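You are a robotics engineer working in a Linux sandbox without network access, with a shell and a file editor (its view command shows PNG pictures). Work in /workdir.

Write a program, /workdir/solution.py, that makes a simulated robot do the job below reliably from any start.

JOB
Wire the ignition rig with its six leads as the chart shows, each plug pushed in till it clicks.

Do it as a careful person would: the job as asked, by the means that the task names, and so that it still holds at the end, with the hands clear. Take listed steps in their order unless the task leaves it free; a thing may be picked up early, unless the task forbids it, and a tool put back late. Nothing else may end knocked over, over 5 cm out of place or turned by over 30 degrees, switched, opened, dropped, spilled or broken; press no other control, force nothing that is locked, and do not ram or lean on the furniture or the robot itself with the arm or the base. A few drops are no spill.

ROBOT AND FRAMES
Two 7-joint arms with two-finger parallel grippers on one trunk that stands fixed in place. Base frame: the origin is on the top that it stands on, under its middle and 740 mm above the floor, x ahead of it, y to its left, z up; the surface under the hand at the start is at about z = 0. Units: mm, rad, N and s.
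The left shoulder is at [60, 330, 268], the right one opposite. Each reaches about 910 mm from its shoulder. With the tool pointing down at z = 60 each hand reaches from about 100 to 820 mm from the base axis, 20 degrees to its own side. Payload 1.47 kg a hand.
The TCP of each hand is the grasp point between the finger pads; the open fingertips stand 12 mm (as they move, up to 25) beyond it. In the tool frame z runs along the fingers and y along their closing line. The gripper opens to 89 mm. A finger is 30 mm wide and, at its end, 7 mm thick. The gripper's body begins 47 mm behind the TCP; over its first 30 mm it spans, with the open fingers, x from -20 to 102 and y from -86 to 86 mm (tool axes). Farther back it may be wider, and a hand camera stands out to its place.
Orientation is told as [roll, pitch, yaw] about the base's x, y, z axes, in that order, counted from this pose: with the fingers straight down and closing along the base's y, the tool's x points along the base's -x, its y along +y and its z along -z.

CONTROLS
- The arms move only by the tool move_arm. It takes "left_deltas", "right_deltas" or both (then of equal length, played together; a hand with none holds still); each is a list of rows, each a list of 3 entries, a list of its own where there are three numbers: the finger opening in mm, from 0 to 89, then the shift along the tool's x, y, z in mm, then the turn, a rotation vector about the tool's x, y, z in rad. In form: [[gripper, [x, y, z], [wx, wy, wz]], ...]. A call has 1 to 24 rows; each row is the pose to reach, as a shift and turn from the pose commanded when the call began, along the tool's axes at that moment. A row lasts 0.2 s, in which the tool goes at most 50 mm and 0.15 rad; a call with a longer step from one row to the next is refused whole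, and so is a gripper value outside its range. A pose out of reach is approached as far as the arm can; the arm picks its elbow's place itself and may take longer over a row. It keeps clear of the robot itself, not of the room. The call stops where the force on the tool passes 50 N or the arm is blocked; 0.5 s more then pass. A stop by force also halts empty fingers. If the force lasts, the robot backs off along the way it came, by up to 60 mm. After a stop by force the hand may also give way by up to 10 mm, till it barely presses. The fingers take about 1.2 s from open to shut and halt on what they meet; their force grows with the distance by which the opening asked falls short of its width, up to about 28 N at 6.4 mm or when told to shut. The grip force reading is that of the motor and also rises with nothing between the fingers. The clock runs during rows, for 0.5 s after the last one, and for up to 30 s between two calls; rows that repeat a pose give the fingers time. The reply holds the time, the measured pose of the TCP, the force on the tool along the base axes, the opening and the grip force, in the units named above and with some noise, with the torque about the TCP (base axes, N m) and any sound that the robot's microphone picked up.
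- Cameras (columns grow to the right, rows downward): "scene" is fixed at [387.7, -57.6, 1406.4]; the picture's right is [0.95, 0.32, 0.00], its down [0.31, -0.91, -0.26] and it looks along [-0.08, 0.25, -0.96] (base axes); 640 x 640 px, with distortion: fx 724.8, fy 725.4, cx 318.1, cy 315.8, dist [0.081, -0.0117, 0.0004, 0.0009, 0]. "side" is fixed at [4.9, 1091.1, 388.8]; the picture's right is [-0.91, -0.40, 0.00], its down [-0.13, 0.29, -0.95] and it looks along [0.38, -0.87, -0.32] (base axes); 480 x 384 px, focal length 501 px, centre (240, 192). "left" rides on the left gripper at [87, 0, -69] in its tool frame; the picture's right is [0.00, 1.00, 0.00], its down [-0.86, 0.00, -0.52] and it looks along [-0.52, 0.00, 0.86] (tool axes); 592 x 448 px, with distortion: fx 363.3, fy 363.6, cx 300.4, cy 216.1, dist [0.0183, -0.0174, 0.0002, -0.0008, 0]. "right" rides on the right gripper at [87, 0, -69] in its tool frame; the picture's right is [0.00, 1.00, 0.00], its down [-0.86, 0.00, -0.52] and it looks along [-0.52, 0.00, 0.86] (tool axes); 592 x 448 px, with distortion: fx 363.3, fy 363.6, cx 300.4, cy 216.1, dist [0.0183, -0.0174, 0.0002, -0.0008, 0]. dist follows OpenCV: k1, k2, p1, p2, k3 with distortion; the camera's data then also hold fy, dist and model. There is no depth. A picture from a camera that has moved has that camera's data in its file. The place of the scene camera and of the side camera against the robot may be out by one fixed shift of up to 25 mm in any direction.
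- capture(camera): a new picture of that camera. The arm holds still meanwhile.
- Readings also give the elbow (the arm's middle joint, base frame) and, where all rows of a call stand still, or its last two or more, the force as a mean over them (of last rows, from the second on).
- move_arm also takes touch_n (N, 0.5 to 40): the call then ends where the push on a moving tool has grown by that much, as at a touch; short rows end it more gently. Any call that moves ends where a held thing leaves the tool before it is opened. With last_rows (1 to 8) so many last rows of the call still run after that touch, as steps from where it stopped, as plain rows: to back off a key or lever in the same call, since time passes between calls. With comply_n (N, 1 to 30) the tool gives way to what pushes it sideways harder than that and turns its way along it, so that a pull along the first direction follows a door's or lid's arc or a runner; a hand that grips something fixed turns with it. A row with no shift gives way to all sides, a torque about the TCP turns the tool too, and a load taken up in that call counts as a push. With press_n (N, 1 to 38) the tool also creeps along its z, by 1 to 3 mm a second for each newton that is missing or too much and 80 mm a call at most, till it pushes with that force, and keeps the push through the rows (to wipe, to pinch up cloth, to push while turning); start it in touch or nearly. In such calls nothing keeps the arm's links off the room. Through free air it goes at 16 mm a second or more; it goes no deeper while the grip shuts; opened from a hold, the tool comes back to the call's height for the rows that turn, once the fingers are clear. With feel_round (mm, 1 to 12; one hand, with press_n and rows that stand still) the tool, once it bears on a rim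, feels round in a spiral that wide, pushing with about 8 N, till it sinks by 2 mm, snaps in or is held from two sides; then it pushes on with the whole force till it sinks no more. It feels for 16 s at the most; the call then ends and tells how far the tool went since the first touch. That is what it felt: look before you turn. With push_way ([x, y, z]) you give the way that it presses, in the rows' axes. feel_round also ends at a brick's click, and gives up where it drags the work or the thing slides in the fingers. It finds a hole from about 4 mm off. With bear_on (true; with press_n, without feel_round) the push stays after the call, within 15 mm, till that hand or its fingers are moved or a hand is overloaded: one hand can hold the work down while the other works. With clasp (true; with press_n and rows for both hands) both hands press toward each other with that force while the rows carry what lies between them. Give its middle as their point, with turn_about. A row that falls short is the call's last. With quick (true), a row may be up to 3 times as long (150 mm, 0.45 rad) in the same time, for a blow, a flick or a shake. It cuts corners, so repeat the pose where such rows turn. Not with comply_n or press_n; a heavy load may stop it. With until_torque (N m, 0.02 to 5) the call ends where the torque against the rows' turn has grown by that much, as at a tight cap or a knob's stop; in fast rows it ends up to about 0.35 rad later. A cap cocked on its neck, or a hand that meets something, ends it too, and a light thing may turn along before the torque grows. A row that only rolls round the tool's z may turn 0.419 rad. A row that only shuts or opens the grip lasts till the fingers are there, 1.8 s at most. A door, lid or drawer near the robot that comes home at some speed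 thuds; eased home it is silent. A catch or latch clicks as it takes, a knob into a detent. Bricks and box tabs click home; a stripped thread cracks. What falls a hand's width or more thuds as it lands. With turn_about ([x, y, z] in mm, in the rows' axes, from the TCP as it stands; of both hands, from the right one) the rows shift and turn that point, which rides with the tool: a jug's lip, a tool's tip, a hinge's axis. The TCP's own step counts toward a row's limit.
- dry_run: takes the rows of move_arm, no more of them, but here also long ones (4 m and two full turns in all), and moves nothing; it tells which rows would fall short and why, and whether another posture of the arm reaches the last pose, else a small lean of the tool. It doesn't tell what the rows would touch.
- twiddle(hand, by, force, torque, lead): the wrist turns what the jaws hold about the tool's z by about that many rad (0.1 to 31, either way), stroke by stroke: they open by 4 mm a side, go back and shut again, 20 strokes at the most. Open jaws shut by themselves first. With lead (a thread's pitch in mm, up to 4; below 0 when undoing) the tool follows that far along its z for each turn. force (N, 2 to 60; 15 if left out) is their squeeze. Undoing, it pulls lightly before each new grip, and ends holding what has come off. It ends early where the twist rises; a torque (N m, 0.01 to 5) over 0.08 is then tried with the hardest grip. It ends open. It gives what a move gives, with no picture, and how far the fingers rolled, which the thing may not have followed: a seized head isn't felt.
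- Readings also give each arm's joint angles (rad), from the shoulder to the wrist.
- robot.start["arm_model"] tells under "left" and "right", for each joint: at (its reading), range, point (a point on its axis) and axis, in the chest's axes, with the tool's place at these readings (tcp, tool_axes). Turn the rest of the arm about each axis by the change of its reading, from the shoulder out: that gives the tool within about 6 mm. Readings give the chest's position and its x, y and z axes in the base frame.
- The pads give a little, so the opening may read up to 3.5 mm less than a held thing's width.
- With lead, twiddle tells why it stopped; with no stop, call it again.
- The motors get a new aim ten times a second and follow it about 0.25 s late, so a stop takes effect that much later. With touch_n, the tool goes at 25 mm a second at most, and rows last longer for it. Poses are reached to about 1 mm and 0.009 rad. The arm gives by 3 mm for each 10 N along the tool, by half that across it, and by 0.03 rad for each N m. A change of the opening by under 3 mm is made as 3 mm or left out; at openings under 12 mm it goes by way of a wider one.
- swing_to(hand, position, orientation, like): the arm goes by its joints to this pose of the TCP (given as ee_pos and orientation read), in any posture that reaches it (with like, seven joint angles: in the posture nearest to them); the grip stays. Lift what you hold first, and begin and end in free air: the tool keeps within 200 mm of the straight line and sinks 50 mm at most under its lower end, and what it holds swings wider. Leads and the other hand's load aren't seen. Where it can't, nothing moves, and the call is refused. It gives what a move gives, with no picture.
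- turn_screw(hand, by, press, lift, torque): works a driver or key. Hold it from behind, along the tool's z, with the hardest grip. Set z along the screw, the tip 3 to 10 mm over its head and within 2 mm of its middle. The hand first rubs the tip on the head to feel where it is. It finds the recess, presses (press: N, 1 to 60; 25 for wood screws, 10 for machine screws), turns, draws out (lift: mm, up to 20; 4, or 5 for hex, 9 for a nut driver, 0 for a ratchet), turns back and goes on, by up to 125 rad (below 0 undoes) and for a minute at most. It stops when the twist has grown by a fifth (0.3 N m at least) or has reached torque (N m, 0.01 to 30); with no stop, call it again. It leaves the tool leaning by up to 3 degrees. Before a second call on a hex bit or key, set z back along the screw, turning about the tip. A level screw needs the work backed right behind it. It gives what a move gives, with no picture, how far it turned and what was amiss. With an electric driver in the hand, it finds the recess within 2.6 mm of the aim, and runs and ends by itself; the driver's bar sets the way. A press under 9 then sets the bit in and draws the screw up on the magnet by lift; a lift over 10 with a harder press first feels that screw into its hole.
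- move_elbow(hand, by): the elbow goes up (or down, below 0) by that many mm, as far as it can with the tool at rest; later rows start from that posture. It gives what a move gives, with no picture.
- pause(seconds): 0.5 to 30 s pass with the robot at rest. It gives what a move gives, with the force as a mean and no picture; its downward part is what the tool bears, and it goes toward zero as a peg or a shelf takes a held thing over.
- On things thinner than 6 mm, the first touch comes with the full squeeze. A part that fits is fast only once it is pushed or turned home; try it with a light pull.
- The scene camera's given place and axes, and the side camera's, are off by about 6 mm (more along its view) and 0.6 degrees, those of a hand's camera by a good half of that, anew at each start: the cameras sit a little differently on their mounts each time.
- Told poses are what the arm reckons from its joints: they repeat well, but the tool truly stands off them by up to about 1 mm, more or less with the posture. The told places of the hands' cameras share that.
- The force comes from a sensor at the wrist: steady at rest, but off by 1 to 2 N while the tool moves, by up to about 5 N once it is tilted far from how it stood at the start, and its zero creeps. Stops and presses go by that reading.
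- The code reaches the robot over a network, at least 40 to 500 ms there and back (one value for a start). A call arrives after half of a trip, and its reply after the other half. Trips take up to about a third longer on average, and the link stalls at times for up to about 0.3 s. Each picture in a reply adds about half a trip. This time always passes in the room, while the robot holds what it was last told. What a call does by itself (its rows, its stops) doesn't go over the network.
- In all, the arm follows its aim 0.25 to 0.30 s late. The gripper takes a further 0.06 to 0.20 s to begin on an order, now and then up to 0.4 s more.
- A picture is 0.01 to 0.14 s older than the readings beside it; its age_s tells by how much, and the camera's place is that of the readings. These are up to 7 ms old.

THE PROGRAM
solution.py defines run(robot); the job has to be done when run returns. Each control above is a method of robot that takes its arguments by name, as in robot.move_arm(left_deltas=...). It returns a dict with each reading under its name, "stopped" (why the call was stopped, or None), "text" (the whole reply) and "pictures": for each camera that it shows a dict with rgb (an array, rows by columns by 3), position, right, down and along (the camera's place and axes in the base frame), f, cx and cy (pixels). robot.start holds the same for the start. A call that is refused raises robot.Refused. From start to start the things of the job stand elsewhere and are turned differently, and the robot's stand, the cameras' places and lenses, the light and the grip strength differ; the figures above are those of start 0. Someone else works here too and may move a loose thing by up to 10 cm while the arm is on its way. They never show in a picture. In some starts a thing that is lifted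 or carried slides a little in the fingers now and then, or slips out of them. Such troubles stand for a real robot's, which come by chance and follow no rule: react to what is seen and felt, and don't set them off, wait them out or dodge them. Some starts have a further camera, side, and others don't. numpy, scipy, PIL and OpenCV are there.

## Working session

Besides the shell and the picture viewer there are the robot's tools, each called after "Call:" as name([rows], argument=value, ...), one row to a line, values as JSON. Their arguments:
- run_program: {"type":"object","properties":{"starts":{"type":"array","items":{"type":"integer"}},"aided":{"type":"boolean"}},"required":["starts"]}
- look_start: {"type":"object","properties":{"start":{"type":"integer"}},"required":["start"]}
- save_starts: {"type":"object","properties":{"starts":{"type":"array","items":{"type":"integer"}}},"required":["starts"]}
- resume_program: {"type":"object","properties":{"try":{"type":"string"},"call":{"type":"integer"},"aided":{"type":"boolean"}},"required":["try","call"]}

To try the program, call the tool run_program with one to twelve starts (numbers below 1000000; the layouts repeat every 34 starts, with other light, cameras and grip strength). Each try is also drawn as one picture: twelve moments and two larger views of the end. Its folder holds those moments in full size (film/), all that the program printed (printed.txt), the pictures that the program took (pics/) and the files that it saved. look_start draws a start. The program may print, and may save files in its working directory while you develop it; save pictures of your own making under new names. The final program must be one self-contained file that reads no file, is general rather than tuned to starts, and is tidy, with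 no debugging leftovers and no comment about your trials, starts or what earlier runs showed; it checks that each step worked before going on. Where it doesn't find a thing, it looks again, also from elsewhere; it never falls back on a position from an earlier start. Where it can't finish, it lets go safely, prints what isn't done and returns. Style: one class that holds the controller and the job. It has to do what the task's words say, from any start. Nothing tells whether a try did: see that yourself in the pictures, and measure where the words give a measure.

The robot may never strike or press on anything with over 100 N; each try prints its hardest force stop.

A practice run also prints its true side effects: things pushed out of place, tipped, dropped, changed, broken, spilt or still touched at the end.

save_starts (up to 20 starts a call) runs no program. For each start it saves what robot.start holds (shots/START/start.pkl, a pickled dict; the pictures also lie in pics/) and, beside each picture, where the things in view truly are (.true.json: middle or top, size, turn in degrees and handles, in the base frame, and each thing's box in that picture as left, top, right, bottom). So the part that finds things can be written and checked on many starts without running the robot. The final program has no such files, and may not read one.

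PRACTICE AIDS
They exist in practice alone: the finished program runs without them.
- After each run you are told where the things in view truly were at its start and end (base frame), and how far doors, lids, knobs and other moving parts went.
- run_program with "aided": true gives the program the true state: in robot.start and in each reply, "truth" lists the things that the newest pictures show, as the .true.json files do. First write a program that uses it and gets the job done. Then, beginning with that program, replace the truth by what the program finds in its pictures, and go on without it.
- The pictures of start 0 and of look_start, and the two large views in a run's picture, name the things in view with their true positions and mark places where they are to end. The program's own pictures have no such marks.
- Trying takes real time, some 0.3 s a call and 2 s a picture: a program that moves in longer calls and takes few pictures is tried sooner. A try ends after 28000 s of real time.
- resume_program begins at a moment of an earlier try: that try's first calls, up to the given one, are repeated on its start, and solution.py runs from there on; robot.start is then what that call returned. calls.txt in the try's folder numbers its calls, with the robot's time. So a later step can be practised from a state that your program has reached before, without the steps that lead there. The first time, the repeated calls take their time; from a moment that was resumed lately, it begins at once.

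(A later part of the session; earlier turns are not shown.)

```bash
cd /workdir; cat src/p7_plan.py
```

```text
    # ------------------------------------------------------------ planning

    def solids(self, without=None):
        """The rig and the plugs as points, with a radius for each."""
        def slab(x0, x1, y0, y1, z, step=6):
            xs, ys = (np.linspace(a, b, int((b - a) / step) + 2) for a, b in ((x0, x1), (y0, y1)))
            return np.array(list(itertools.product(xs, ys, [z])))

        x, y = BOARD
        rim = slab(-x, x, -y, y, BOARD_Z, 5)
        parts = [slab(-x, x, -y, y, BOARD_Z, 14), rim[(abs(rim[:, :2]) == BOARD).any(1)],
                 slab(-89, -39, -86, 86, MOUTH_Z)]
        for y in (-150, 150):
            parts += [slab(-100, -66, y - 32, y + 32, 52), slab(-66, -24, y - 32, y + 32, MOUTH_Z)]
        for post in CHART_POSTS:
            x, y = SOCKETS[post]
            cylinder = slab(CYLINDER_X - 35, CYLINDER_X + 35, y - 35, y + 35, CYLINDER_Z + 1)
            parts += [slab(x - 13, x + 13, y - 13, y + 13, MOUTH_Z),
                      cylinder[np.hypot(cylinder[:, 0] - CYLINDER_X, cylinder[:, 1] - y) < 35]]
        points = [self.from_rig(np.concatenate(parts))]
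        radii = [np.zeros(len(points[0]))]
        for plug in self.loose + list(self.seated.values()):
            if plug is not without:
                points.append(plug.front + np.array([8, -3, -9, -15, -21, -26, -34, -42])[:, None] * plug.axis)
                radii.append([2, 7, 7, 7, 7, 7, 4, 2])
        return np.concatenate(points), np.concatenate(radii)

    def hand_gaps(self, positions, tools, opening, points):
        """The distance of each of the hand's boxes from each point, for an array of poses."""
        local = np.float32((points - positions[..., None, :]) @ tools)
        x, y, z = local[..., 0], abs(local[..., 1]), local[..., 2]
        return np.stack([np.sqrt(np.maximum(np.maximum(x0 - x, x - x1), 0) ** 2
                                 + np.maximum(y - half - widens * opening / 2, 0) ** 2
                                 + np.maximum(np.maximum(z0 - z, z - z1), 0) ** 2)
                         for x0, x1, half, z0, z1, widens, _ in HAND_BOXES.tolist()], -1)

    def tightness(self, positions, tools, opening, solids, cords):
        """What it costs to have the hand at some poses, one after another; inf where it would hit something."""
        points, radii = solids
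        near = np.linalg.norm(points - positions.reshape(-1, 3).mean(0), axis=1) < 260
        gaps = (self.hand_gaps(positions, tools, opening, points[near]) - radii[near, None]).min(-2, initial=99)
        x0, x1, half, z0, z1, widens, wanted = HAND_BOXES.T
        rise_x, rise_y, rise_z = np.moveaxis(tools[..., 2, :, None], -2, 0)
        floor = (positions[..., 2:] + np.minimum(x0 * rise_x, x1 * rise_x) + np.minimum(z0 * rise_z, z1 * rise_z)
                 - (half + widens * opening / 2) * abs(rise_y))
        ease = (np.minimum(gaps, floor) / wanted).min(-2)
        cost = np.where(ease.min(-1) < 1, np.inf, 0.6 * (np.clip((4 - ease) / 3, 0, 1) ** 2).sum(-1))
        if len(cords):
            brushed = np.clip(1 - self.hand_gaps(positions, tools, opening, cords) / 10, 0, 1).max(-3)
            cost += 1.5 * np.log1p(0.08 * brushed.max(-1).sum(-1) + 0.2 * brushed[..., :2].max(-1).sum(-1))
        for position, tool in self.failures:
            alike = (np.linalg.norm(positions - position, axis=-1) < 20) & ((tools * tool).sum((-1, -2)) > 2.9)
            cost += 1.2 * alike.any(-1)
        return cost

    def cord_points(self, plug, own):
        """The points of the known cords; of this plug's own, if wanted, those away from the plug."""
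        points = [np.zeros((0, 3))]
        for cord in self.cords:
            if not self.holds(cord.ends, plug):
                points.append(cord.points)
            elif own:
                points.append(cord.points[8:] if cord.ends[0] is plug else cord.points[:-8])
        return np.concatenate(points)

    def hold_on(self, plug, slant, top, back=None):
        """A way to hold a plug. The hand leans to the side top, with the fingers at the angle slant to the
        plug and with its camera on top if that is positive; their ends begin back behind the plug's front.

        Its frame has the plug's axis and that side as its first columns;
        tool and tcp are the hand's axes and place in that frame."""
        top = self.unit(top - (top @ plug.axis) * plug.axis)
        sine, cosine, sign = np.sin(abs(slant)), np.cos(slant), np.sign(slant)
        x, z = sign * np.array([sine, cosine, 0]), np.array([cosine, -sine, 0])
        tool = np.column_stack([x, np.cross(z, x), z])
        back = back or max(21.5, 2 * FINGER_HALF * sine + 3.0)
        corners = plug.front - back * plug.axis + np.outer([0, 2 * FINGER_HALF], sine * plug.axis + cosine * top)
        ground = BOARD_Z * (abs(self.to_rig(corners)[:, :2]) < np.add(BOARD, 5)).all(1)
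        depth = np.clip((corners[:, 2] - ground).min() - 0.9, 4.5, 7.5)
        return Item(slant=slant, back=back, on_cord=back > BOOT_END, front=plug.front, tool=tool,
                    frame=np.column_stack([plug.axis, top, np.cross(plug.axis, top)]),
                    tcp=np.array([-back, -depth, 0]) - tool @ [-sign * FINGER_HALF, 0, FINGER_END])

    @staticmethod
    def hand_at(hold, front, frame):
        """The hand's pose when the plug that it holds has this one."""
        return front + frame @ hold.tcp, frame @ hold.tool

    def approach(self, hold, distances):
        """The hand's poses at these distances before it takes the plug."""
        position, tool = self.hand_at(hold, hold.front, hold.frame)
        way = self.unit(1.5 * UP - tool[:, 2])
        return position + np.multiply.outer(distances, way), np.broadcast_to(tool, np.shape(distances) + (3, 3))

    def tipped(self, frame, goal, twists, shares):
        """A plug's frame on its way to pointing down into a socket, or to lying level at another goal,
        while it turns by twists about the vertical."""
        if goal.socket:
            tipping = self.unit(np.cross(frame[:, 0], -UP)) * np.arccos(np.clip(-frame[2, 0], -1, 1))
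        else:
            side = self.unit(frame[:, 2] * [1, 1, 0])
            tipping = Rotation.from_matrix(np.column_stack([np.cross(UP, side), UP, side]) @ frame.T).as_rotvec()
        turning = self.turn(np.multiply.outer(np.multiply.outer(twists, shares), UP))
        return turning @ self.turn(np.multiply.outer(shares, tipping)) @ frame

    def goal_for(self, plug, socket, front=None):
        """Where a plug is to go, and how high it is carried there."""
        front, cords = self.mouth(socket) if socket else front, self.cord_points(plug, False)
        ends = np.array([plug.front, front + 0.1]) * [1, 1, 0]
        crossed = cords[self.rod_gap(cords * [1, 1, 0], *ends, 50) < 0, 2].max(initial=0)
        over_rig = self.box_gap(self.to_rig(np.linspace(*ends, 20))[:, :2], -np.array(BOARD), BOARD).min() < 10
        height = np.clip(crossed + 25, 110 if over_rig else 50, HIGHEST_CARRY)
        return Item(socket=socket, front=front, height=height, detour=[], spot=None)

    def carry(self, hold, goal, twists, count):
        """The hand's poses from over the plug's place to over the goal. Held by its cord, it is that place
        of the cord which goes straight."""
        shares = np.linspace(0, 1, count + 1)
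        corners = np.array([np.r_[hold.front[:2], max(goal.height, hold.front[2] + 30)], *goal.detour,
                            np.r_[goal.front[:2], goal.height]])
        fronts = np.stack([np.interp(shares, np.linspace(0, 1, len(corners)), part) for part in corners.T], -1)
        frames = self.tipped(hold.frame, goal, twists, shares)
        arms = hold.on_cord * hold.back * frames[..., 0]
        chords = arms[..., :1, :] + shares[:, None] * (arms[..., -1:, :] - arms[..., :1, :])
        return self.hand_at(hold, fronts + arms - chords, frames)

    def visit(self, hold, goal, twists):
        """The hand's poses down to the goal and, having let go, away from it."""
        position, tool = self.hand_at(hold, goal.front, self.tipped(hold.frame, goal, twists, np.ones(1)))
        rises, backs = np.array([[50, 25, 0, 0, 0, 40, 90], [0, 0, 0, 15, 30, 30, 30]])[..., None]
        return position + rises * UP - backs * tool[..., 2], np.repeat(tool, len(rises), -3)

    def holds_on(self, plug, slants, backs=(None,), stand_in=None):
        """The holds on a plug (or on a stand-in for it) that leave the hand room, each with its cost."""
        solids, cords, holds = self.solids(plug), self.cord_points(plug, stand_in is None), []
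        plug = stand_in or plug
        side, top = self.across(plug.axis)
        rolls = [0.0] if self.middle(plug)[2] < 10 else np.radians(np.arange(-180, 180, 22.5))
        for (slant, dislike), roll in itertools.product(slants.items(), rolls):
            for rank, (back, opening) in enumerate(itertools.product(backs, (TAKE_OPEN, LEAVE_OPEN))):
                hold = self.hold_on(plug, np.radians(slant), np.cos(roll) * top + np.sin(roll) * side, back)
                positions, tools = self.approach(hold, np.array([0, 12, 30, 60]))
                if tools[0, 2, 2] > -0.4:
                    break
                hold.opening, hold.cost = opening, dislike + 0.3 * rank + abs(tools[0, 2, 1])
                hold.cost += self.tightness(positions, tools, opening, solids, cords)
                if np.isfinite(hold.cost):
                    holds.append(hold)
                    break
        return sorted(holds, key=lambda hold: hold.cost)[:10]

    def cord_holds(self, plug):
        """Holds on a plug's cord, as if that ran on straight to the plug."""
        holds = []
        for index in (5, 9, 13, 17, 21):
            point, behind = plug.tail[index], BOOT_END + index * CORD_STEP
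            axis = self.unit((plug.tail[index - 2] - plug.tail[index + 2]) * [1, 1, 0])
            for rise in (0, 3, 6):
                stand_in = Item(front=np.r_[point[:2], max(point[2] + rise, PLUG_RADIUS)] + behind * axis, axis=axis)
                slants = dict.fromkeys((90, -90), (index + rise) / 10)
                found = self.holds_on(plug, slants, [behind + FINGER_HALF], stand_in)[:4]
                holds += found
                if found:
                    break
        return sorted(holds, key=lambda hold: hold.cost)

    def twist_costs(self, hold, plug, goal):
        """The turns about the vertical that bring the hand to the goal with room to spare, and their costs."""
        twists = np.radians(np.arange(-180, 180, 10))
        if not goal.socket:
            level = self.tipped(hold.frame, goal, 0.0, 1.0)[:, 0]
            twists = np.arctan2(np.cross(level, goal.axis)[2], level @ goal.axis) + np.array([-0.5, 0, 0.5])
        cost = self.tightness(*(part[:, :5] for part in self.visit(hold, goal, twists)), LEAVE_OPEN,
                              self.solids(plug), self.cord_points(plug, False))
        cost += 0 if goal.socket else np.array([0.5, 0, 0.5])
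        twists, cost = np.r_[twists, twists - np.copysign(2 * np.pi, twists)], np.r_[cost, cost]
        cost += 0.12 * twists ** 2
        good = np.isfinite(cost) & (abs(twists) < 4.2)
        return twists[good], cost[good]

    def strain(self, hand, q, hold, goal, twists):
        """What it costs the arm to do the whole move from these postures before the plug; inf if it can't."""
        down = self.approach(hold, np.tile([60, 30, 0, 40], (len(q), 1)))
        parts = zip(down, self.carry(hold, goal, twists, 16), self.visit(hold, goal, twists))
        _, room, gap = self.rehearse(hand, q, *(np.concatenate(part, 1) for part in parts), TAKE_OPEN,
                                     other=self.parked[HANDS[hand == "left"]])
        return np.where((room > 0.05) & (gap > 3), 4 * np.maximum(0.3 - room, 0) + np.maximum(35 - gap, 0) / 20, np.inf)

    def plans(self, plug, goal, holds, ceiling=9.0, spread=1.2):
        """Ways to take a plug to a goal by one of these holds that cost about as little as the best."""
        plans = []
        for hold in holds:
            if hold.cost > ceiling:
                break
            twists, costs = self.twist_costs(hold, plug, goal)
            for hand in HANDS:
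                cost = hold.cost + costs + 0.4 * (hand != self.active)
                if not (cost < ceiling).any():
                    continue
                starts = self.postures(hand, *self.approach(hold, np.array([100])))[0]
                starts = starts[self.clearance(hand, starts, TAKE_OPEN, other=self.parked[HANDS[hand == "left"]]) > 15]
                if not len(starts):
                    continue
                start, turn = np.array(list(itertools.product(range(len(starts)), np.flatnonzero(cost < ceiling)))).T
                q, twist = starts[start], twists[turn]
                cost = cost[turn] + self.strain(hand, q, hold, goal, twist) + 0.2 * abs(q[:, 2])
                order = np.argsort(cost)
                kinds = np.c_[np.round(twist / 0.6), np.round(q[:, 6] / 3)][order]
                plans += [Item(hand=hand, plug=plug, goal=goal, hold=hold, q=q[i], twist=twist[i], cost=cost[i])
                          for i in order[np.unique(kinds, axis=0, return_index=True)[1]] if cost[i] < ceiling]
                ceiling = min([ceiling] + [plan.cost + spread for plan in plans])
        return plans

    def plug_in_plans(self, plug, socket, **limits):
        return self.plans(plug, self.goal_for(plug, socket), self.holds_on(plug, SLANTS), **limits)

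    def spots(self, plug, socket):
        """Free places on the table for a socket's plug, well apart and the handiest first.

        Each is within the cord's reach and has the heading that the cord's spring gives the plug there."""
        fellow = self.seated.get(self.circuit[socket]) or self.fellow(plug)
        tied = self.holds(self.seated.values(), fellow)
        anchor = fellow.front - BOOT_END * fellow.axis if fellow else plug.tail[-1]
        boots = self.from_rig(list(itertools.product(range(-250, 176, 25), range(-425, 426, 25), [0])))
        boots[:, 2] = PLUG_RADIUS
        reach = (boots - anchor) * [1, 1, 0]
        length = np.linalg.norm(reach, axis=1)
        bend = np.full(len(boots), 0.35) if tied else np.clip(1.35 - length / 250, 0.2, 1.2)
        side = np.sign(np.cross(plug.front - anchor, plug.axis)[2])
        axes = self.heading(np.arctan2(reach[:, 1], reach[:, 0]) + side * bend)
        fronts = boots + BOOT_END * axes
        bodies = fronts[:, None] + np.array([10, -15, -40])[:, None] * axes[:, None]
        board = self.box_gap(self.to_rig(bodies)[..., :2], -np.array(BOARD), BOARD).min(1)
        away = np.linalg.norm(fronts - plug.front, axis=1)
        shoulders = np.array([model.points[0][:2] for model in self.models.values()])
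        room = np.minimum(self.room_gap(bodies).min(1) - 80,
                          np.linalg.norm(fronts[:, None, :2] - shoulders, axis=-1).min(1) - 230)
        free = (board > 25) & (room > 0) & (length < (250 if tied else 330)) & (away > 30)
        for other in self.loose:
            free &= (other is plug) | (np.linalg.norm(bodies - self.middle(other), axis=-1).min(1) > 42)
        cost = (away / 200 + 0.2 * (1 - axes @ plug.axis) + np.maximum(60 - room, 0) / 70
                + np.maximum(190 - length, 0) / 80 + np.maximum(90 - board, 0) / 60)
        for place in self.spent[socket]:
            cost += 0.8 + 1.5 * (np.linalg.norm(fronts - place, axis=1) < 45)
        spots = []
        for i in np.argsort(cost):
            if free[i] and all(np.linalg.norm(fronts[i] - spot.front) > 45 for spot in spots):
                spots.append(Item(front=fronts[i], axis=axes[i], cost=cost[i]))
        return spots

    def shift_plans(self, plug, socket, holds):
        """Ways to lay a plug elsewhere by one of these holds, so that it can be taken to its socket from there."""
        plans, loose, cords, best = [], self.loose, self.cords, 12.0 + 0.8 * len(self.spent[socket])
        for rank, spot in enumerate(self.spots(plug, socket) if holds else ()):
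            if plans and rank > 15:
                break
            goal = self.goal_for(plug, None, spot.front + 2 * UP)
            goal.axis, goal.spot = spot.axis, spot.front
            ways = self.plans(plug, goal, holds, ceiling=best - spot.cost, spread=0.6)
            if not ways:
                continue
            self.loose = [other for other in loose if other is not plug]
            self.cords = [cord for cord in cords if not self.holds(cord.ends, plug)]
            onward = self.plug_in_plans(spot, socket, ceiling=best - spot.cost, spread=0)
            self.loose, self.cords = loose, cords
            for way in ways if onward else ():
                way.cost += spot.cost + min(plan.cost for plan in onward)
                plans.append(way)
                best = min(best, way.cost)
        return plans

    def drag_plans(self, plugs, socket):
        """Ways to draw a socket's plug into the open by its lead: the end that is plugged in already
        comes out, goes high over a free place till the other hangs down to there, and goes in again."""
        partner, plans = self.seated.get(self.circuit[socket]), []
        if partner is None:
            return plans
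        plug, holds = (plugs or [partner])[0], self.holds_on(partner, SLANTS)
        spots = [spot for spot in self.spots(plug, socket) if np.linalg.norm(spot.front - plug.front) > 90]
        for spot in spots[:8]:
            goal, place = self.goal_for(partner, self.circuit[socket]), spot.front * [1, 1, 0]
            beyond = place + 90 * self.unit((place - plug.front) * [1, 1, 0])
            goal.detour = [place + goal.height * UP, beyond + DRAG_HEIGHT * UP, place + goal.height * UP]
            goal.spot = spot.front
            for plan in self.plans(partner, goal, holds):
                plan.cost += spot.cost
                plans.append(plan)
        return plans

    def choices(self, plugs, socket, stuck):
        """Sets of plans to be tried in turn: easy ones that plug one of these plugs in, then hard ones
        and ones that lay it better first, and last, unless the work is stuck, ones that move it by its cord."""
        if stuck:
            yield self.drag_plans(plugs, socket)
        direct = [plan for plug in plugs for plan in self.plug_in_plans(plug, socket)]
        yield [plan for plan in direct if plan.cost < 3]
        yield [plan for plan in direct if plan.cost >= 3] + [
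            plan for plug in plugs
            for plan in self.shift_plans(plug, socket, self.holds_on(plug, SHIFT_SLANTS, (None, 22, 14)))]
        yield [plan for plug in plugs for plan in self.shift_plans(plug, socket, self.cord_holds(plug))]
        yield self.drag_plans(plugs, socket)
```

```bash
cd /workdir; awk '$1>=740 && $1<=1060' runs/021_start94/printed.txt | sed 's/  */ /g' | grep -v -E ' (swing|refined|seated) ' | cut -c1-170 | head -150
```

```text
 746.2 plug orange [ 215.9 -258.7 6.5] az -33 pitch 0 support 0.81
 746.2 plug orange [ -1.1 -276.2 6.5] az 189 pitch 8 support 0.84
 746.2 plug orange [ 16.5 -254. 6.5] az 164 pitch 0 support 0.81
 746.2 plug blue [-122.1 -297.7 6.5] az 104 pitch -0 support 0.93
 746.2 plug blue [ -81.4 -287.6 6.5] az 104 pitch -0 support 0.88
 746.2 cord [array([ 17., -254., 7.]), array([ -1., -276., 6.])] score 0.85 top 17
 746.2 cord [array([ -81., -288., 7.]), array([-122., -298., 7.])] score 0.63 top 14
 746.2 cord [array([19., 50., 41.]), array([-57., 42., 41.])] score 0.46 top 99
 746.2 look left [ 60. -310. 0.] cost 1.1
 757.7 plug orange [ -1.7 -275.7 6.5] az 187 pitch 0 support 0.79
 757.7 plug orange [ 215.5 -258. 6.5] az -32 pitch -0 support 0.77
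 757.7 plug orange [ 16.5 -253.5 6.5] az 164 pitch 0 support 0.75
 757.7 plug blue [ -81.8 -287.1 6.5] az 104 pitch 0 support 0.89
 757.7 plug blue [-122.8 -297.2 6.5] az 104 pitch 0 support 0.88
 757.7 cord [array([ 17., -253., 7.]), array([ -2., -276., 7.])] score 0.87 top 17
 757.7 cord [array([ -82., -287., 7.]), array([-123., -297., 7.])] score 0.83 top 10
 757.7 cord [array([19., 50., 41.]), array([-57., 42., 41.])] score 0.46 top 99
 757.7 plan left orange [ 215. -258. 7.] to 4 slant 45 lean 0 twist -90 back 24 height 110 cost 3.7 (hold 2.7)
 772.8 seen 45 [-1.43 0. -0.22] [-0. 0.82] support 0.83 2 pic 100
 774.9 seen 14 [0.08 0. 0.02] [-0. 0.06] support 0.86 3 pic 101
 777.9 at plug [-0.14 -0.39 0.17] [-0.3 -0.2 1.1]
 779.4 width 13.6 25.5
 788.7 in hand [ 2.18 -0. -2.44] 0.72 [ 2.06 -0.67 -2.57] [-4. -4.] 0.74 13.6 pic 102
 788.7 lane [12. 14.] [-40. -45.]
 792.6 in hand [ 2.16 -0.22 -1.97] 0.73 [ 2.03 -1.42 -2.04] [-4. -4.] 0.73 13.6 pic 103
 800.1 in hand [ 0.01 -0.29 -2.42] 0.43 [ 3.07 -7.48 -2.07] [-5. -4.] 0.48 13.6 pic 104
 800.1 socket [-0.83 1.03 -0.44] 18
 803.1 stop: ['stopped in row 6 (left hand): the force '] [-0.4 1. 0.1] [-0.34 -0.74 15.31] [ 1.27 -0.38 -0.36 2.98 -1.51 0.82 -0.74]
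 803.1 probe (0, 0) depth -2.3 [-0.3 0.6 0.54]
 806.7 stop: ['stopped in row 6 (left hand): the force '] [-0.4 0.8 -0.4] [-0.19 0.59 14.61] [ 1.26 -0.36 -0.36 2.97 -1.51 0.82 -0.73]
 806.7 probe (-2.2, 0) depth -1.8 [-0.3 0.35 0.28]
 810.3 stop: ['stopped in row 6 (left hand): the force '] [-0.7 0.4 0.1] [ 0.11 -0.78 14.81] [ 1.26 -0.38 -0.35 2.98 -1.49 0.82 -0.76]
 810.3 probe (2.2, 0) depth -1.7 [-0.6 0.69 -0.36]
 813.6 stop: ['stopped in row 5 (left hand): the force '] [-0.6 0.6 -0.4] [ 0.08 0.6 14.91] [ 1.25 -0.39 -0.36 2.98 -1.51 0.81 -0.75]
 813.6 probe (0, 2) depth -1.8 [0.2 0.37 0.18]
 817.3 stop: ['stopped in row 6 (left hand): the force '] [-0.2 0.9 -0.5] [ 0.34 -0.39 14.51] [ 1.26 -0.35 -0.34 2.96 -1.5 0.82 -0.73]
 817.3 probe (0, -2) depth -1.6 [-0. 0.16 -0.27]
 821.0 stop: ['stopped in row 7 (left hand): the force '] [-0.5 0.4 -0.6] [-0.04 0.03 13.01] [ 1.24 -0.36 -0.36 2.97 -1.53 0.8 -0.75]
 821.0 probe (-4.4, 0) depth 0.1 [-0.4 0.48 -0.31]
 824.9 stop: ['stopped in row 7 (left hand): the force '] [-0.8 0.7 0.6] [ 0.26 0.38 13.91] [ 1.25 -0.38 -0.33 2.98 -1.5 0.82 -0.73]
 824.9 probe (4.4, 0) depth -1.0 [-1.2 0.76 0.27]
 828.6 stop: ['stopped in row 7 (left hand): the force '] [-2.4 2.8 -2. ] [-0.17 0.24 13.81] [ 1.24 -0.36 -0.34 2.98 -1.51 0.81 -0.74]
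 828.6 probe (-2.2, 2) depth -0.8 [1.8 1.77 2.73]
 832.2 stop: ['stopped in row 7 (left hand): the force '] [-0.1 0.5 -0.4] [-0.41 -0.13 13.61] [ 1.24 -0.36 -0.33 2.97 -1.49 0.8 -0.75]
 832.2 probe (2.2, -2) depth -0.4 [-0.5 -0.01 -0.41]
 835.9 stop: ['stopped in row 7 (left hand): the force '] [ 0. 0.6 -0.6] [ 0.29 0.05 13.21] [ 1.23 -0.35 -0.33 2.96 -1.51 0.8 -0.73]
 835.9 probe (-2.2, -2) depth -0.2 [-0.1 -0.02 0.1 ]
 839.9 stop: ['stopped in row 8 (left hand): the force '] [-0.3 1. -0.4] [ 0.13 0.06 13.11] [ 1.23 -0.37 -0.32 2.99 -1.51 0.81 -0.73]
 839.9 probe (2.2, 2) depth -0.3 [-0.3 0.27 0.16]
 841.0 AGAIN False
 842.8 RAKE [array([12., 14., 2.]), array([-40., -45., 2.])] 0
 853.2 in hand [0.39 0.37 0.77] 0.45 [-0.07 8.73 0.79] [10. 1.] 0.58 13.1 pic 105
 853.2 socket [-0.94 0.98 -0.27] 23
 856.5 stop: ['stopped in row 8 (left hand): the force '] [-0.6 1.1 0.2] [-0.43 0.1 12.54] [ 1.21 -0.36 -0.31 2.98 -1.51 0.79 -0.74]
 856.5 probe (0, 0) depth 0.5 [-0.9 0.37 0.18]
 860.5 stop: ['stopped in row 8 (left hand): the force '] [-0.7 0.9 0.1] [ 0.22 -0.06 12.44] [ 1.21 -0.35 -0.31 2.97 -1.51 0.79 -0.74]
 860.5 probe (-2.2, 0) depth 0.6 [-1.1 0.54 0.32]
 864.4 stop: ['stopped in row 8 (left hand): the force '] [-0.6 0.9 -0.4] [-0.28 0.36 12.24] [ 1.21 -0.36 -0.3 2.98 -1.49 0.79 -0.74]
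 864.4 probe (2.2, 0) depth 0.8 [-0.4 0.66 0.24]
 868.4 stop: ['stopped in row 8 (left hand): the force '] [-0.2 1. -0.4] [-0.01 -0.35 11.74] [ 1.2 -0.35 -0.3 2.98 -1.51 0.79 -0.72]
 868.4 probe (0, 2) depth 1.1 [-0.6 0.25 0.26]
 872.8 stop: ['stopped in row 10 (left hand): the force'] [-0.6 1.2 -0.1] [ 0.85 -0.04 11.64] [ 1.2 -0.34 -0.29 2.97 -1.51 0.79 -0.73]
 872.8 probe (0, -2) depth 1.3 [-0.6 0.58 0.64]
 872.8 press 2.4 [-0.7 0.5 0.6] [ -35. -128.] [0. 0.]
 873.6 press 2.4 [1. 0.5 2.2] [ -3. -95.] [0. 0.]
 874.4 press 2.0 [-0.8 3. 8.1] [-55. -51.] [0. 0.]
 875.3 press 1.7 [ 0.3 2.2 10.1] [-28. 25.] [0. 0.]
 876.1 press 1.0 [ 1.2 2.8 11.3] [-61. 64.] [0. 0.]
 877.0 press -0.1 [ 2.6 3.2 12.6] [-45. 98.] [0. 0.]
 877.0 press 11.2 [ 2.6 3.2 12.6] [-45. 98.] [0. 0.]
 878.4 press 10.5 [ 0.7 2.3 12.5] [-38. 63.] [-0.9 1.7]
 879.8 press 9.9 [ 1.4 3.5 13.1] [-120. 102.] [-1.7 3. ]
 881.3 press 9.5 [ 1. 0.9 12.1] [-55. 83.] [-3.4 4. ]
 882.7 press 6.2 [ 0.2 -1.7 6.4] [12. 43.] [-4. 4.]
 884.2 press 5.6 [ 0.8 -1.1 8.3] [-38. 129.] [-3.8 4. ]
 885.6 press 4.8 [ 1.7 -0.1 10.8] [-78. 151.] [-4. 4.]
 887.0 press 4.1 [ 2.3 -0.5 11.3] [ 1. 189.] [-4. 4.]
 888.5 press 2.6 [ 2.4 -0.9 12.2] [-61. 213.] [-4. 4.]
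 890.0 press 1.8 [ 2.4 1.5 14.6] [-107. 279.] [-4. 4.]
 891.5 press -0.3 [ 3. -1.1 10.8] [ 9. 134.] [-4. 4.]
 892.3 rise [-0. 0.03 0.95] 0.36 1 pic 106 []
 892.3 AGAIN False
 892.3 RESULT 4 False 9.9
 902.9 look left [ 75. -157. 20.] cost 0.4
 910.4 plug orange [ 29.5 -101.3 16.9] az -51 pitch 8 support 0.73
 910.4 plug orange [ 14.3 -122.6 21.2] az -78 pitch -10 support 0.73
 910.4 plug blue [-122.1 -297.8 6.5] az 104 pitch -0 support 0.87
 910.4 plug blue [ -81.4 -287.7 6.5] az 104 pitch 1 support 0.85
 910.4 cord [array([-122., -298., 7.]), array([ -81., -288., 7.])] score 0.73 top 7
 910.4 cord [array([19., 50., 41.]), array([-57., 42., 41.])] score 0.37 top 99
 910.4 look left [ 60. -310. 0.] cost 1.1
 921.2 plug orange [ 14. -122.4 21.3] az -79 pitch -12 support 0.70
 921.2 plug orange [ 28.6 -99.7 14.9] az -52 pitch 3 support 0.62
 921.2 plug blue [ -82. -287.2 6.5] az 104 pitch -0 support 0.88
 921.2 plug blue [-123. -297.3 6.5] az 104 pitch -0 support 0.88
 921.2 cord [array([ -82., -287., 7.]), array([-123., -297., 7.])] score 0.82 top 8
 921.2 cord [array([19., 50., 41.]), array([-57., 42., 41.])] score 0.37 top 99
 921.2 look left [-130. -260. 0.] cost 0.4
 931.4 plug orange [ 29.8 -101.1 15.4] az -50 pitch 9 support 0.66
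 931.4 plug orange [ 14.5 -121.9 19.6] az -80 pitch -11 support 0.62
 931.4 plug blue [-121.9 -297.7 6.5] az 104 pitch 0 support 0.84
 931.4 plug blue [ -80.9 -287.6 6.5] az 104 pitch 0 support 0.85
 931.4 cord [array([-122., -298., 7.]), array([ -81., -288., 7.])] score 0.82 top 6
 931.4 cord [array([19., 50., 41.]), array([-57., 42., 41.])] score 0.37 top 99
 931.4 look left [ 0. -160. 0.] cost 0.3
 941.0 plug orange [ 29.9 -101.2 16.1] az -51 pitch 8 support 0.73
 941.0 plug orange [ 14.4 -122.8 22.3] az -79 pitch -11 support 0.72
 941.0 plug blue [ -81.1 -288.1 6.5] az 104 pitch 0 support 0.88
 941.0 cord [array([-122., -298., 7.]), array([ -81., -288., 7.])] score 0.66 top 6
 941.0 look left [ 170. -260. 0.] cost 1.3
 950.8 plug blue [ -81.4 -287.3 6.5] az 104 pitch 0 support 0.84
 950.8 cord [array([-122., -298., 7.]), array([ -81., -287., 7.])] score 0.53 top 6
 950.8 look left [-190. -130. 0.] cost 0.8
 957.9 plug orange [ 32.4 -96.1 7.3] az -38 pitch 25 support 0.57
 957.9 plug blue [-122. -298.7 6.5] az 104 pitch 0 support 0.85
 957.9 plug blue [ -80.8 -288.7 6.5] az 104 pitch 0 support 0.82
 957.9 cord [array([-122., -299., 7.]), array([ -81., -289., 7.])] score 0.42 top 6
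 957.9 look left [ -60. -460. 0.] cost 1.6
 968.2 plug blue [ -81.5 -287.1 6.5] az 104 pitch 0 support 0.89
 968.2 plug blue [-122.5 -297.3 6.5] az 104 pitch 0 support 0.89
 968.2 cord [array([-122., -297., 7.]), array([ -82., -287., 7.])] score 0.89 top 7
 968.2 look left [ 150. -460. 0.] cost 2.4
 976.0 cord [array([-122., -297., 7.]), array([ -82., -287., 7.])] score 0.89 top 7
 976.0 look left [0. 0. 0.] cost 0.4
 983.8 plug orange [ 14.7 -122.5 22.1] az -78 pitch -5 support 0.76
 983.8 plug orange [-51.3 -50.6 48.5] az -114 pitch 40 support 0.76
 983.8 plug orange [ 29.7 -101.2 18.4] az -51 pitch 7 support 0.71
 983.8 cord [array([-122., -297., 7.]), array([ -82., -287., 7.])] score 0.89 top 7
 983.8 look left [ 60. 310. 0.] cost 1.4
 997.4 cord [array([-122., -297., 7.]), array([ -82., -287., 7.])] score 0.89 top 7
 997.4 look left [-130. 260. 0.] cost 0.3
1005.7 cord [array([-122., -297., 7.]), array([ -82., -287., 7.])] score 0.89 top 7
1005.7 look left [-280. -300. 0.] cost 2.3
1015.7 plug blue [ -80.7 -287.9 6.5] az 104 pitch 0 support 0.87
1015.7 plug blue [-121.7 -298.1 6.5] az 104 pitch 0 support 0.86
1015.7 cord [array([-122., -298., 7.]), array([ -81., -288., 7.])] score 0.72 top 7
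1015.7 look left [-220. 0. 0.] cost 0.7
1023.6 plug orange [-51.2 -51.7 50. ] az -112 pitch 41 support 0.75
1023.6 plug orange [ 15.7 -124.4 20. ] az -74 pitch -1 support 0.72
1023.6 cord [array([-122., -298., 7.]), array([ -81., -288., 7.])] score 0.72 top 7
1023.6 look left [ -0. 160. 0.] cost 0.5
1033.2 plug orange [-51.4 -50.3 51.1] az -108 pitch 44 support 0.71
1033.2 cord [array([-48., 157., 41.]), array([-57., 70., 41.])] score 0.73 top 170
1033.2 cord [array([-122., -298., 7.]), array([ -81., -288., 7.])] score 0.72 top 7
1033.2 cord [array([ 19., 150., 41.]), array([-57., 14., 41.])] score 0.54 top 171
1033.2 look left [170. 260. 0.] cost 2.2
1046.2 cord [array([-48., 157., 41.]), array([-57., 70., 41.])] score 0.73 top 170
1046.2 cord [array([-122., -298., 7.]), array([ -81., -288., 7.])] score 0.72 top 7
1046.2 cord [array([ 19., 150., 41.]), array([-57., 14., 41.])] score 0.54 top 171
1046.2 plan left orange [ 19. -50. 41.] to C slant 35 lean 0 twist 0 back 22 height 110 cost 2.1 (hold 0.2)
```

```bash
cd /workdir; cat shot.py; python shot.py 021_start94 96 99 102 103 104 105 106 108 124
```

```text
import sys,glob,cv2,numpy as np
run=sys.argv[1]
fs=sorted((f for f in glob.glob(f'/workdir/runs/{run}/pics/*.png') if not f.split('/')[-1].startswith('000')),key=lambda f:int(f.split('/')[-1].split('_')[0]))
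ims=[]
for k in sys.argv[2:]:
    im=cv2.imread(fs[int(k)-1]); cv2.putText(im,k+' '+fs[int(k)-1].split('/')[-1],(5,20),0,0.6,(0,255,255),2); ims.append(im)
while len(ims)%3: ims.append(ims[0]*0)
cv2.imwrite('/workdir/v/shot.png',np.vstack([np.hstack(ims[i:i+3]) for i in range(0,len(ims),3)]))
```

View /workdir/v/shot.png

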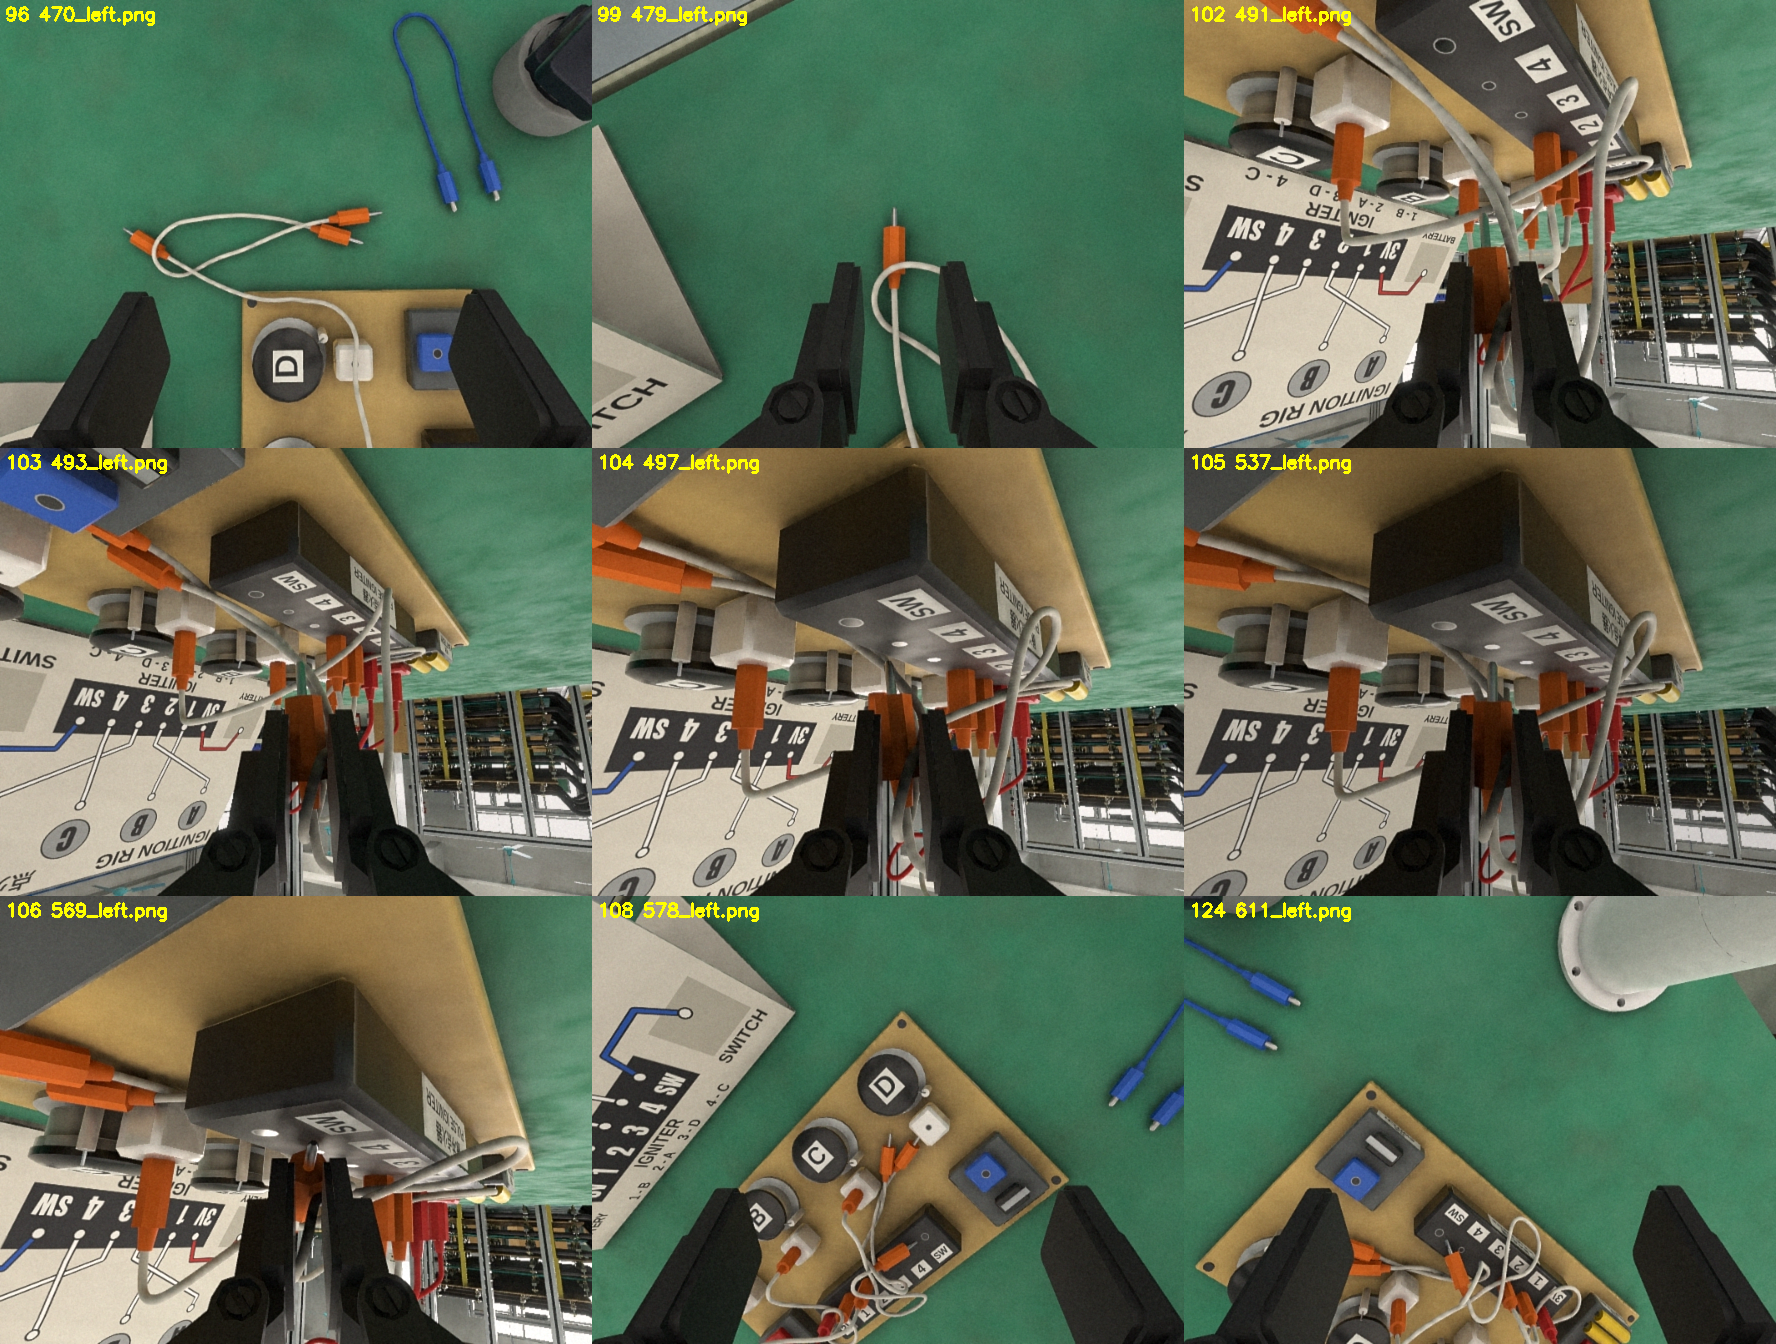

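```bash
cd /workdir; awk '$1>=590 && $1<=757' runs/021_start94/printed.txt | sed 's/  */ /g' | grep -E ' (plug|cord|plan|RESULT|seen|look) ' | grep -v blue | cut -c1-170 | head -60; ls runs/021_start94/stock* | head -40 | xargs -n1 basename | tr '\n' ' '
```

```text
 597.4 look left [-127. 221. 20.] cost 0.3
 605.1 cord [array([19., 50., 41.]), array([-57., 42., 41.])] score 0.58 top 99
 605.1 look left [ 60. -310. 0.] cost 1.7
 612.1 plug orange [ 27.2 -271.4 9.5] az 108 pitch -6 support 0.95
 612.1 plug orange [ 87.7 -307.7 6.5] az 68 pitch 0 support 0.92
 612.1 plug orange [ -12.8 -284.9 6.5] az 106 pitch 0 support 0.91
 612.1 plug orange [ 132.1 -334.6 6.5] az 64 pitch 0 support 0.91
 612.1 cord [array([-122., -297., 7.]), array([ -81., -287., 7.])] score 0.86 top 6
 612.1 cord [array([ 132., -335., 7.]), array([ 88., -308., 7.])] score 0.82 top 14
 612.1 cord [array([19., 50., 41.]), array([-57., 42., 41.])] score 0.58 top 99
 612.1 plan left orange [ 88. -308. 7.] to [ 212. -272. 9.] slant -90 lean 0 twist -62 back 33 height 50 cost 3.2 (hold 0.5)
 631.6 seen 45 [ 1.95 -0. -1.79] [ 0. -0.12] support 0.87 2 pic 82
 633.8 seen 14 [ 0.28 0. -0.08] [-0. -0.07] support 0.87 3 pic 83
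 636.9 at plug [-0.03 0.55 -0.1 ] [0.2 0.6 0.1]
 646.9 RESULT None True 12.9
 657.7 look left [ 163. -304. 9.] cost 1.4
 666.8 plug orange [ 196. -310.4 6.5] az 53 pitch 0 support 0.95
 666.8 plug orange [ 207.7 -268.6 6.5] az 27 pitch 0 support 0.93
 666.8 plug orange [ 24.3 -270.4 6.5] az 119 pitch 0 support 0.94
 666.8 plug orange [ -15.3 -283.2 6.5] az 127 pitch 0 support 0.92
 666.8 cord [array([ 196., -310., 7.]), array([ 208., -269., 7.])] score 0.87 top 11
 666.8 cord [array([ -15., -283., 7.]), array([ 24., -270., 7.])] score 0.85 top 12
 666.8 cord [array([ -81., -287., 7.]), array([-122., -297., 7.])] score 0.79 top 14
 666.8 cord [array([19., 50., 41.]), array([-57., 42., 41.])] score 0.58 top 99
 666.8 plan left orange [ 208. -269. 7.] to C slant 35 lean 0 twist -20 back 22 height 110 cost 0.8 (hold 0.7)
 673.6 plan left orange [ 208. -269. 7.] to C slant 45 lean 0 twist 10 back 24 height 110 cost 0.9 (hold 0.8)
 673.6 plan left orange [ 208. -269. 7.] to C slant -55 lean 0 twist 10 back 28 height 110 cost 1.6 (hold 1.5)
 681.2 seen 45 [ 0.3 0. -2.21] [-0. -0.31] support 0.76 2 pic 88
 683.4 seen 14 [ 1.22 0.01 -0.06] [-0. -0.08] support 0.89 3 pic 89
 686.3 at plug [-0.28 0.43 -0.25] [ 0. 0.2 -0.3]
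 726.7 RESULT C True 12.9
 738.2 look left [ 116. -174. 19.] cost 0.6
 746.2 plug orange [ 215.9 -258.7 6.5] az -33 pitch 0 support 0.81
 746.2 plug orange [ -1.1 -276.2 6.5] az 189 pitch 8 support 0.84
 746.2 plug orange [ 16.5 -254. 6.5] az 164 pitch 0 support 0.81
 746.2 cord [array([ 17., -254., 7.]), array([ -1., -276., 6.])] score 0.85 top 17
 746.2 cord [array([ -81., -288., 7.]), array([-122., -298., 7.])] score 0.63 top 14
 746.2 cord [array([19., 50., 41.]), array([-57., 42., 41.])] score 0.46 top 99
 746.2 look left [ 60. -310. 0.] cost 1.1
stock_009.pkl stock_018.pkl stock_029.pkl stock_035.pkl stock_044.pkl stock_053.pkl stock_062.pkl stock_068.pkl stock_077.pkl stock_080.pkl stock_086.pkl stock_095.pkl stock_098.pkl stock_109.pkl stock_112.pkl stock_115.pkl stock_118.pkl stock_121.pkl stock_124.pkl stock_127.pkl stock_130.pkl stock_133.pkl stock_136.pkl stock_139.pkl stock_142.pkl stock_145.pkl stock_148.pkl stock_151.pkl stock_160.pkl stock_172.pkl stock_175.pkl stock_178.pkl stock_181.pkl stock_184.pkl stock_187.pkl stock_190.pkl stock_193.pkl stock_196.pkl stock_209.pkl stock_212.pkl 
```

```bash
cd /workdir; python shot.py 021_start94 78 80 81 84 85 86 87 93 95
```

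```text
(no output)
```

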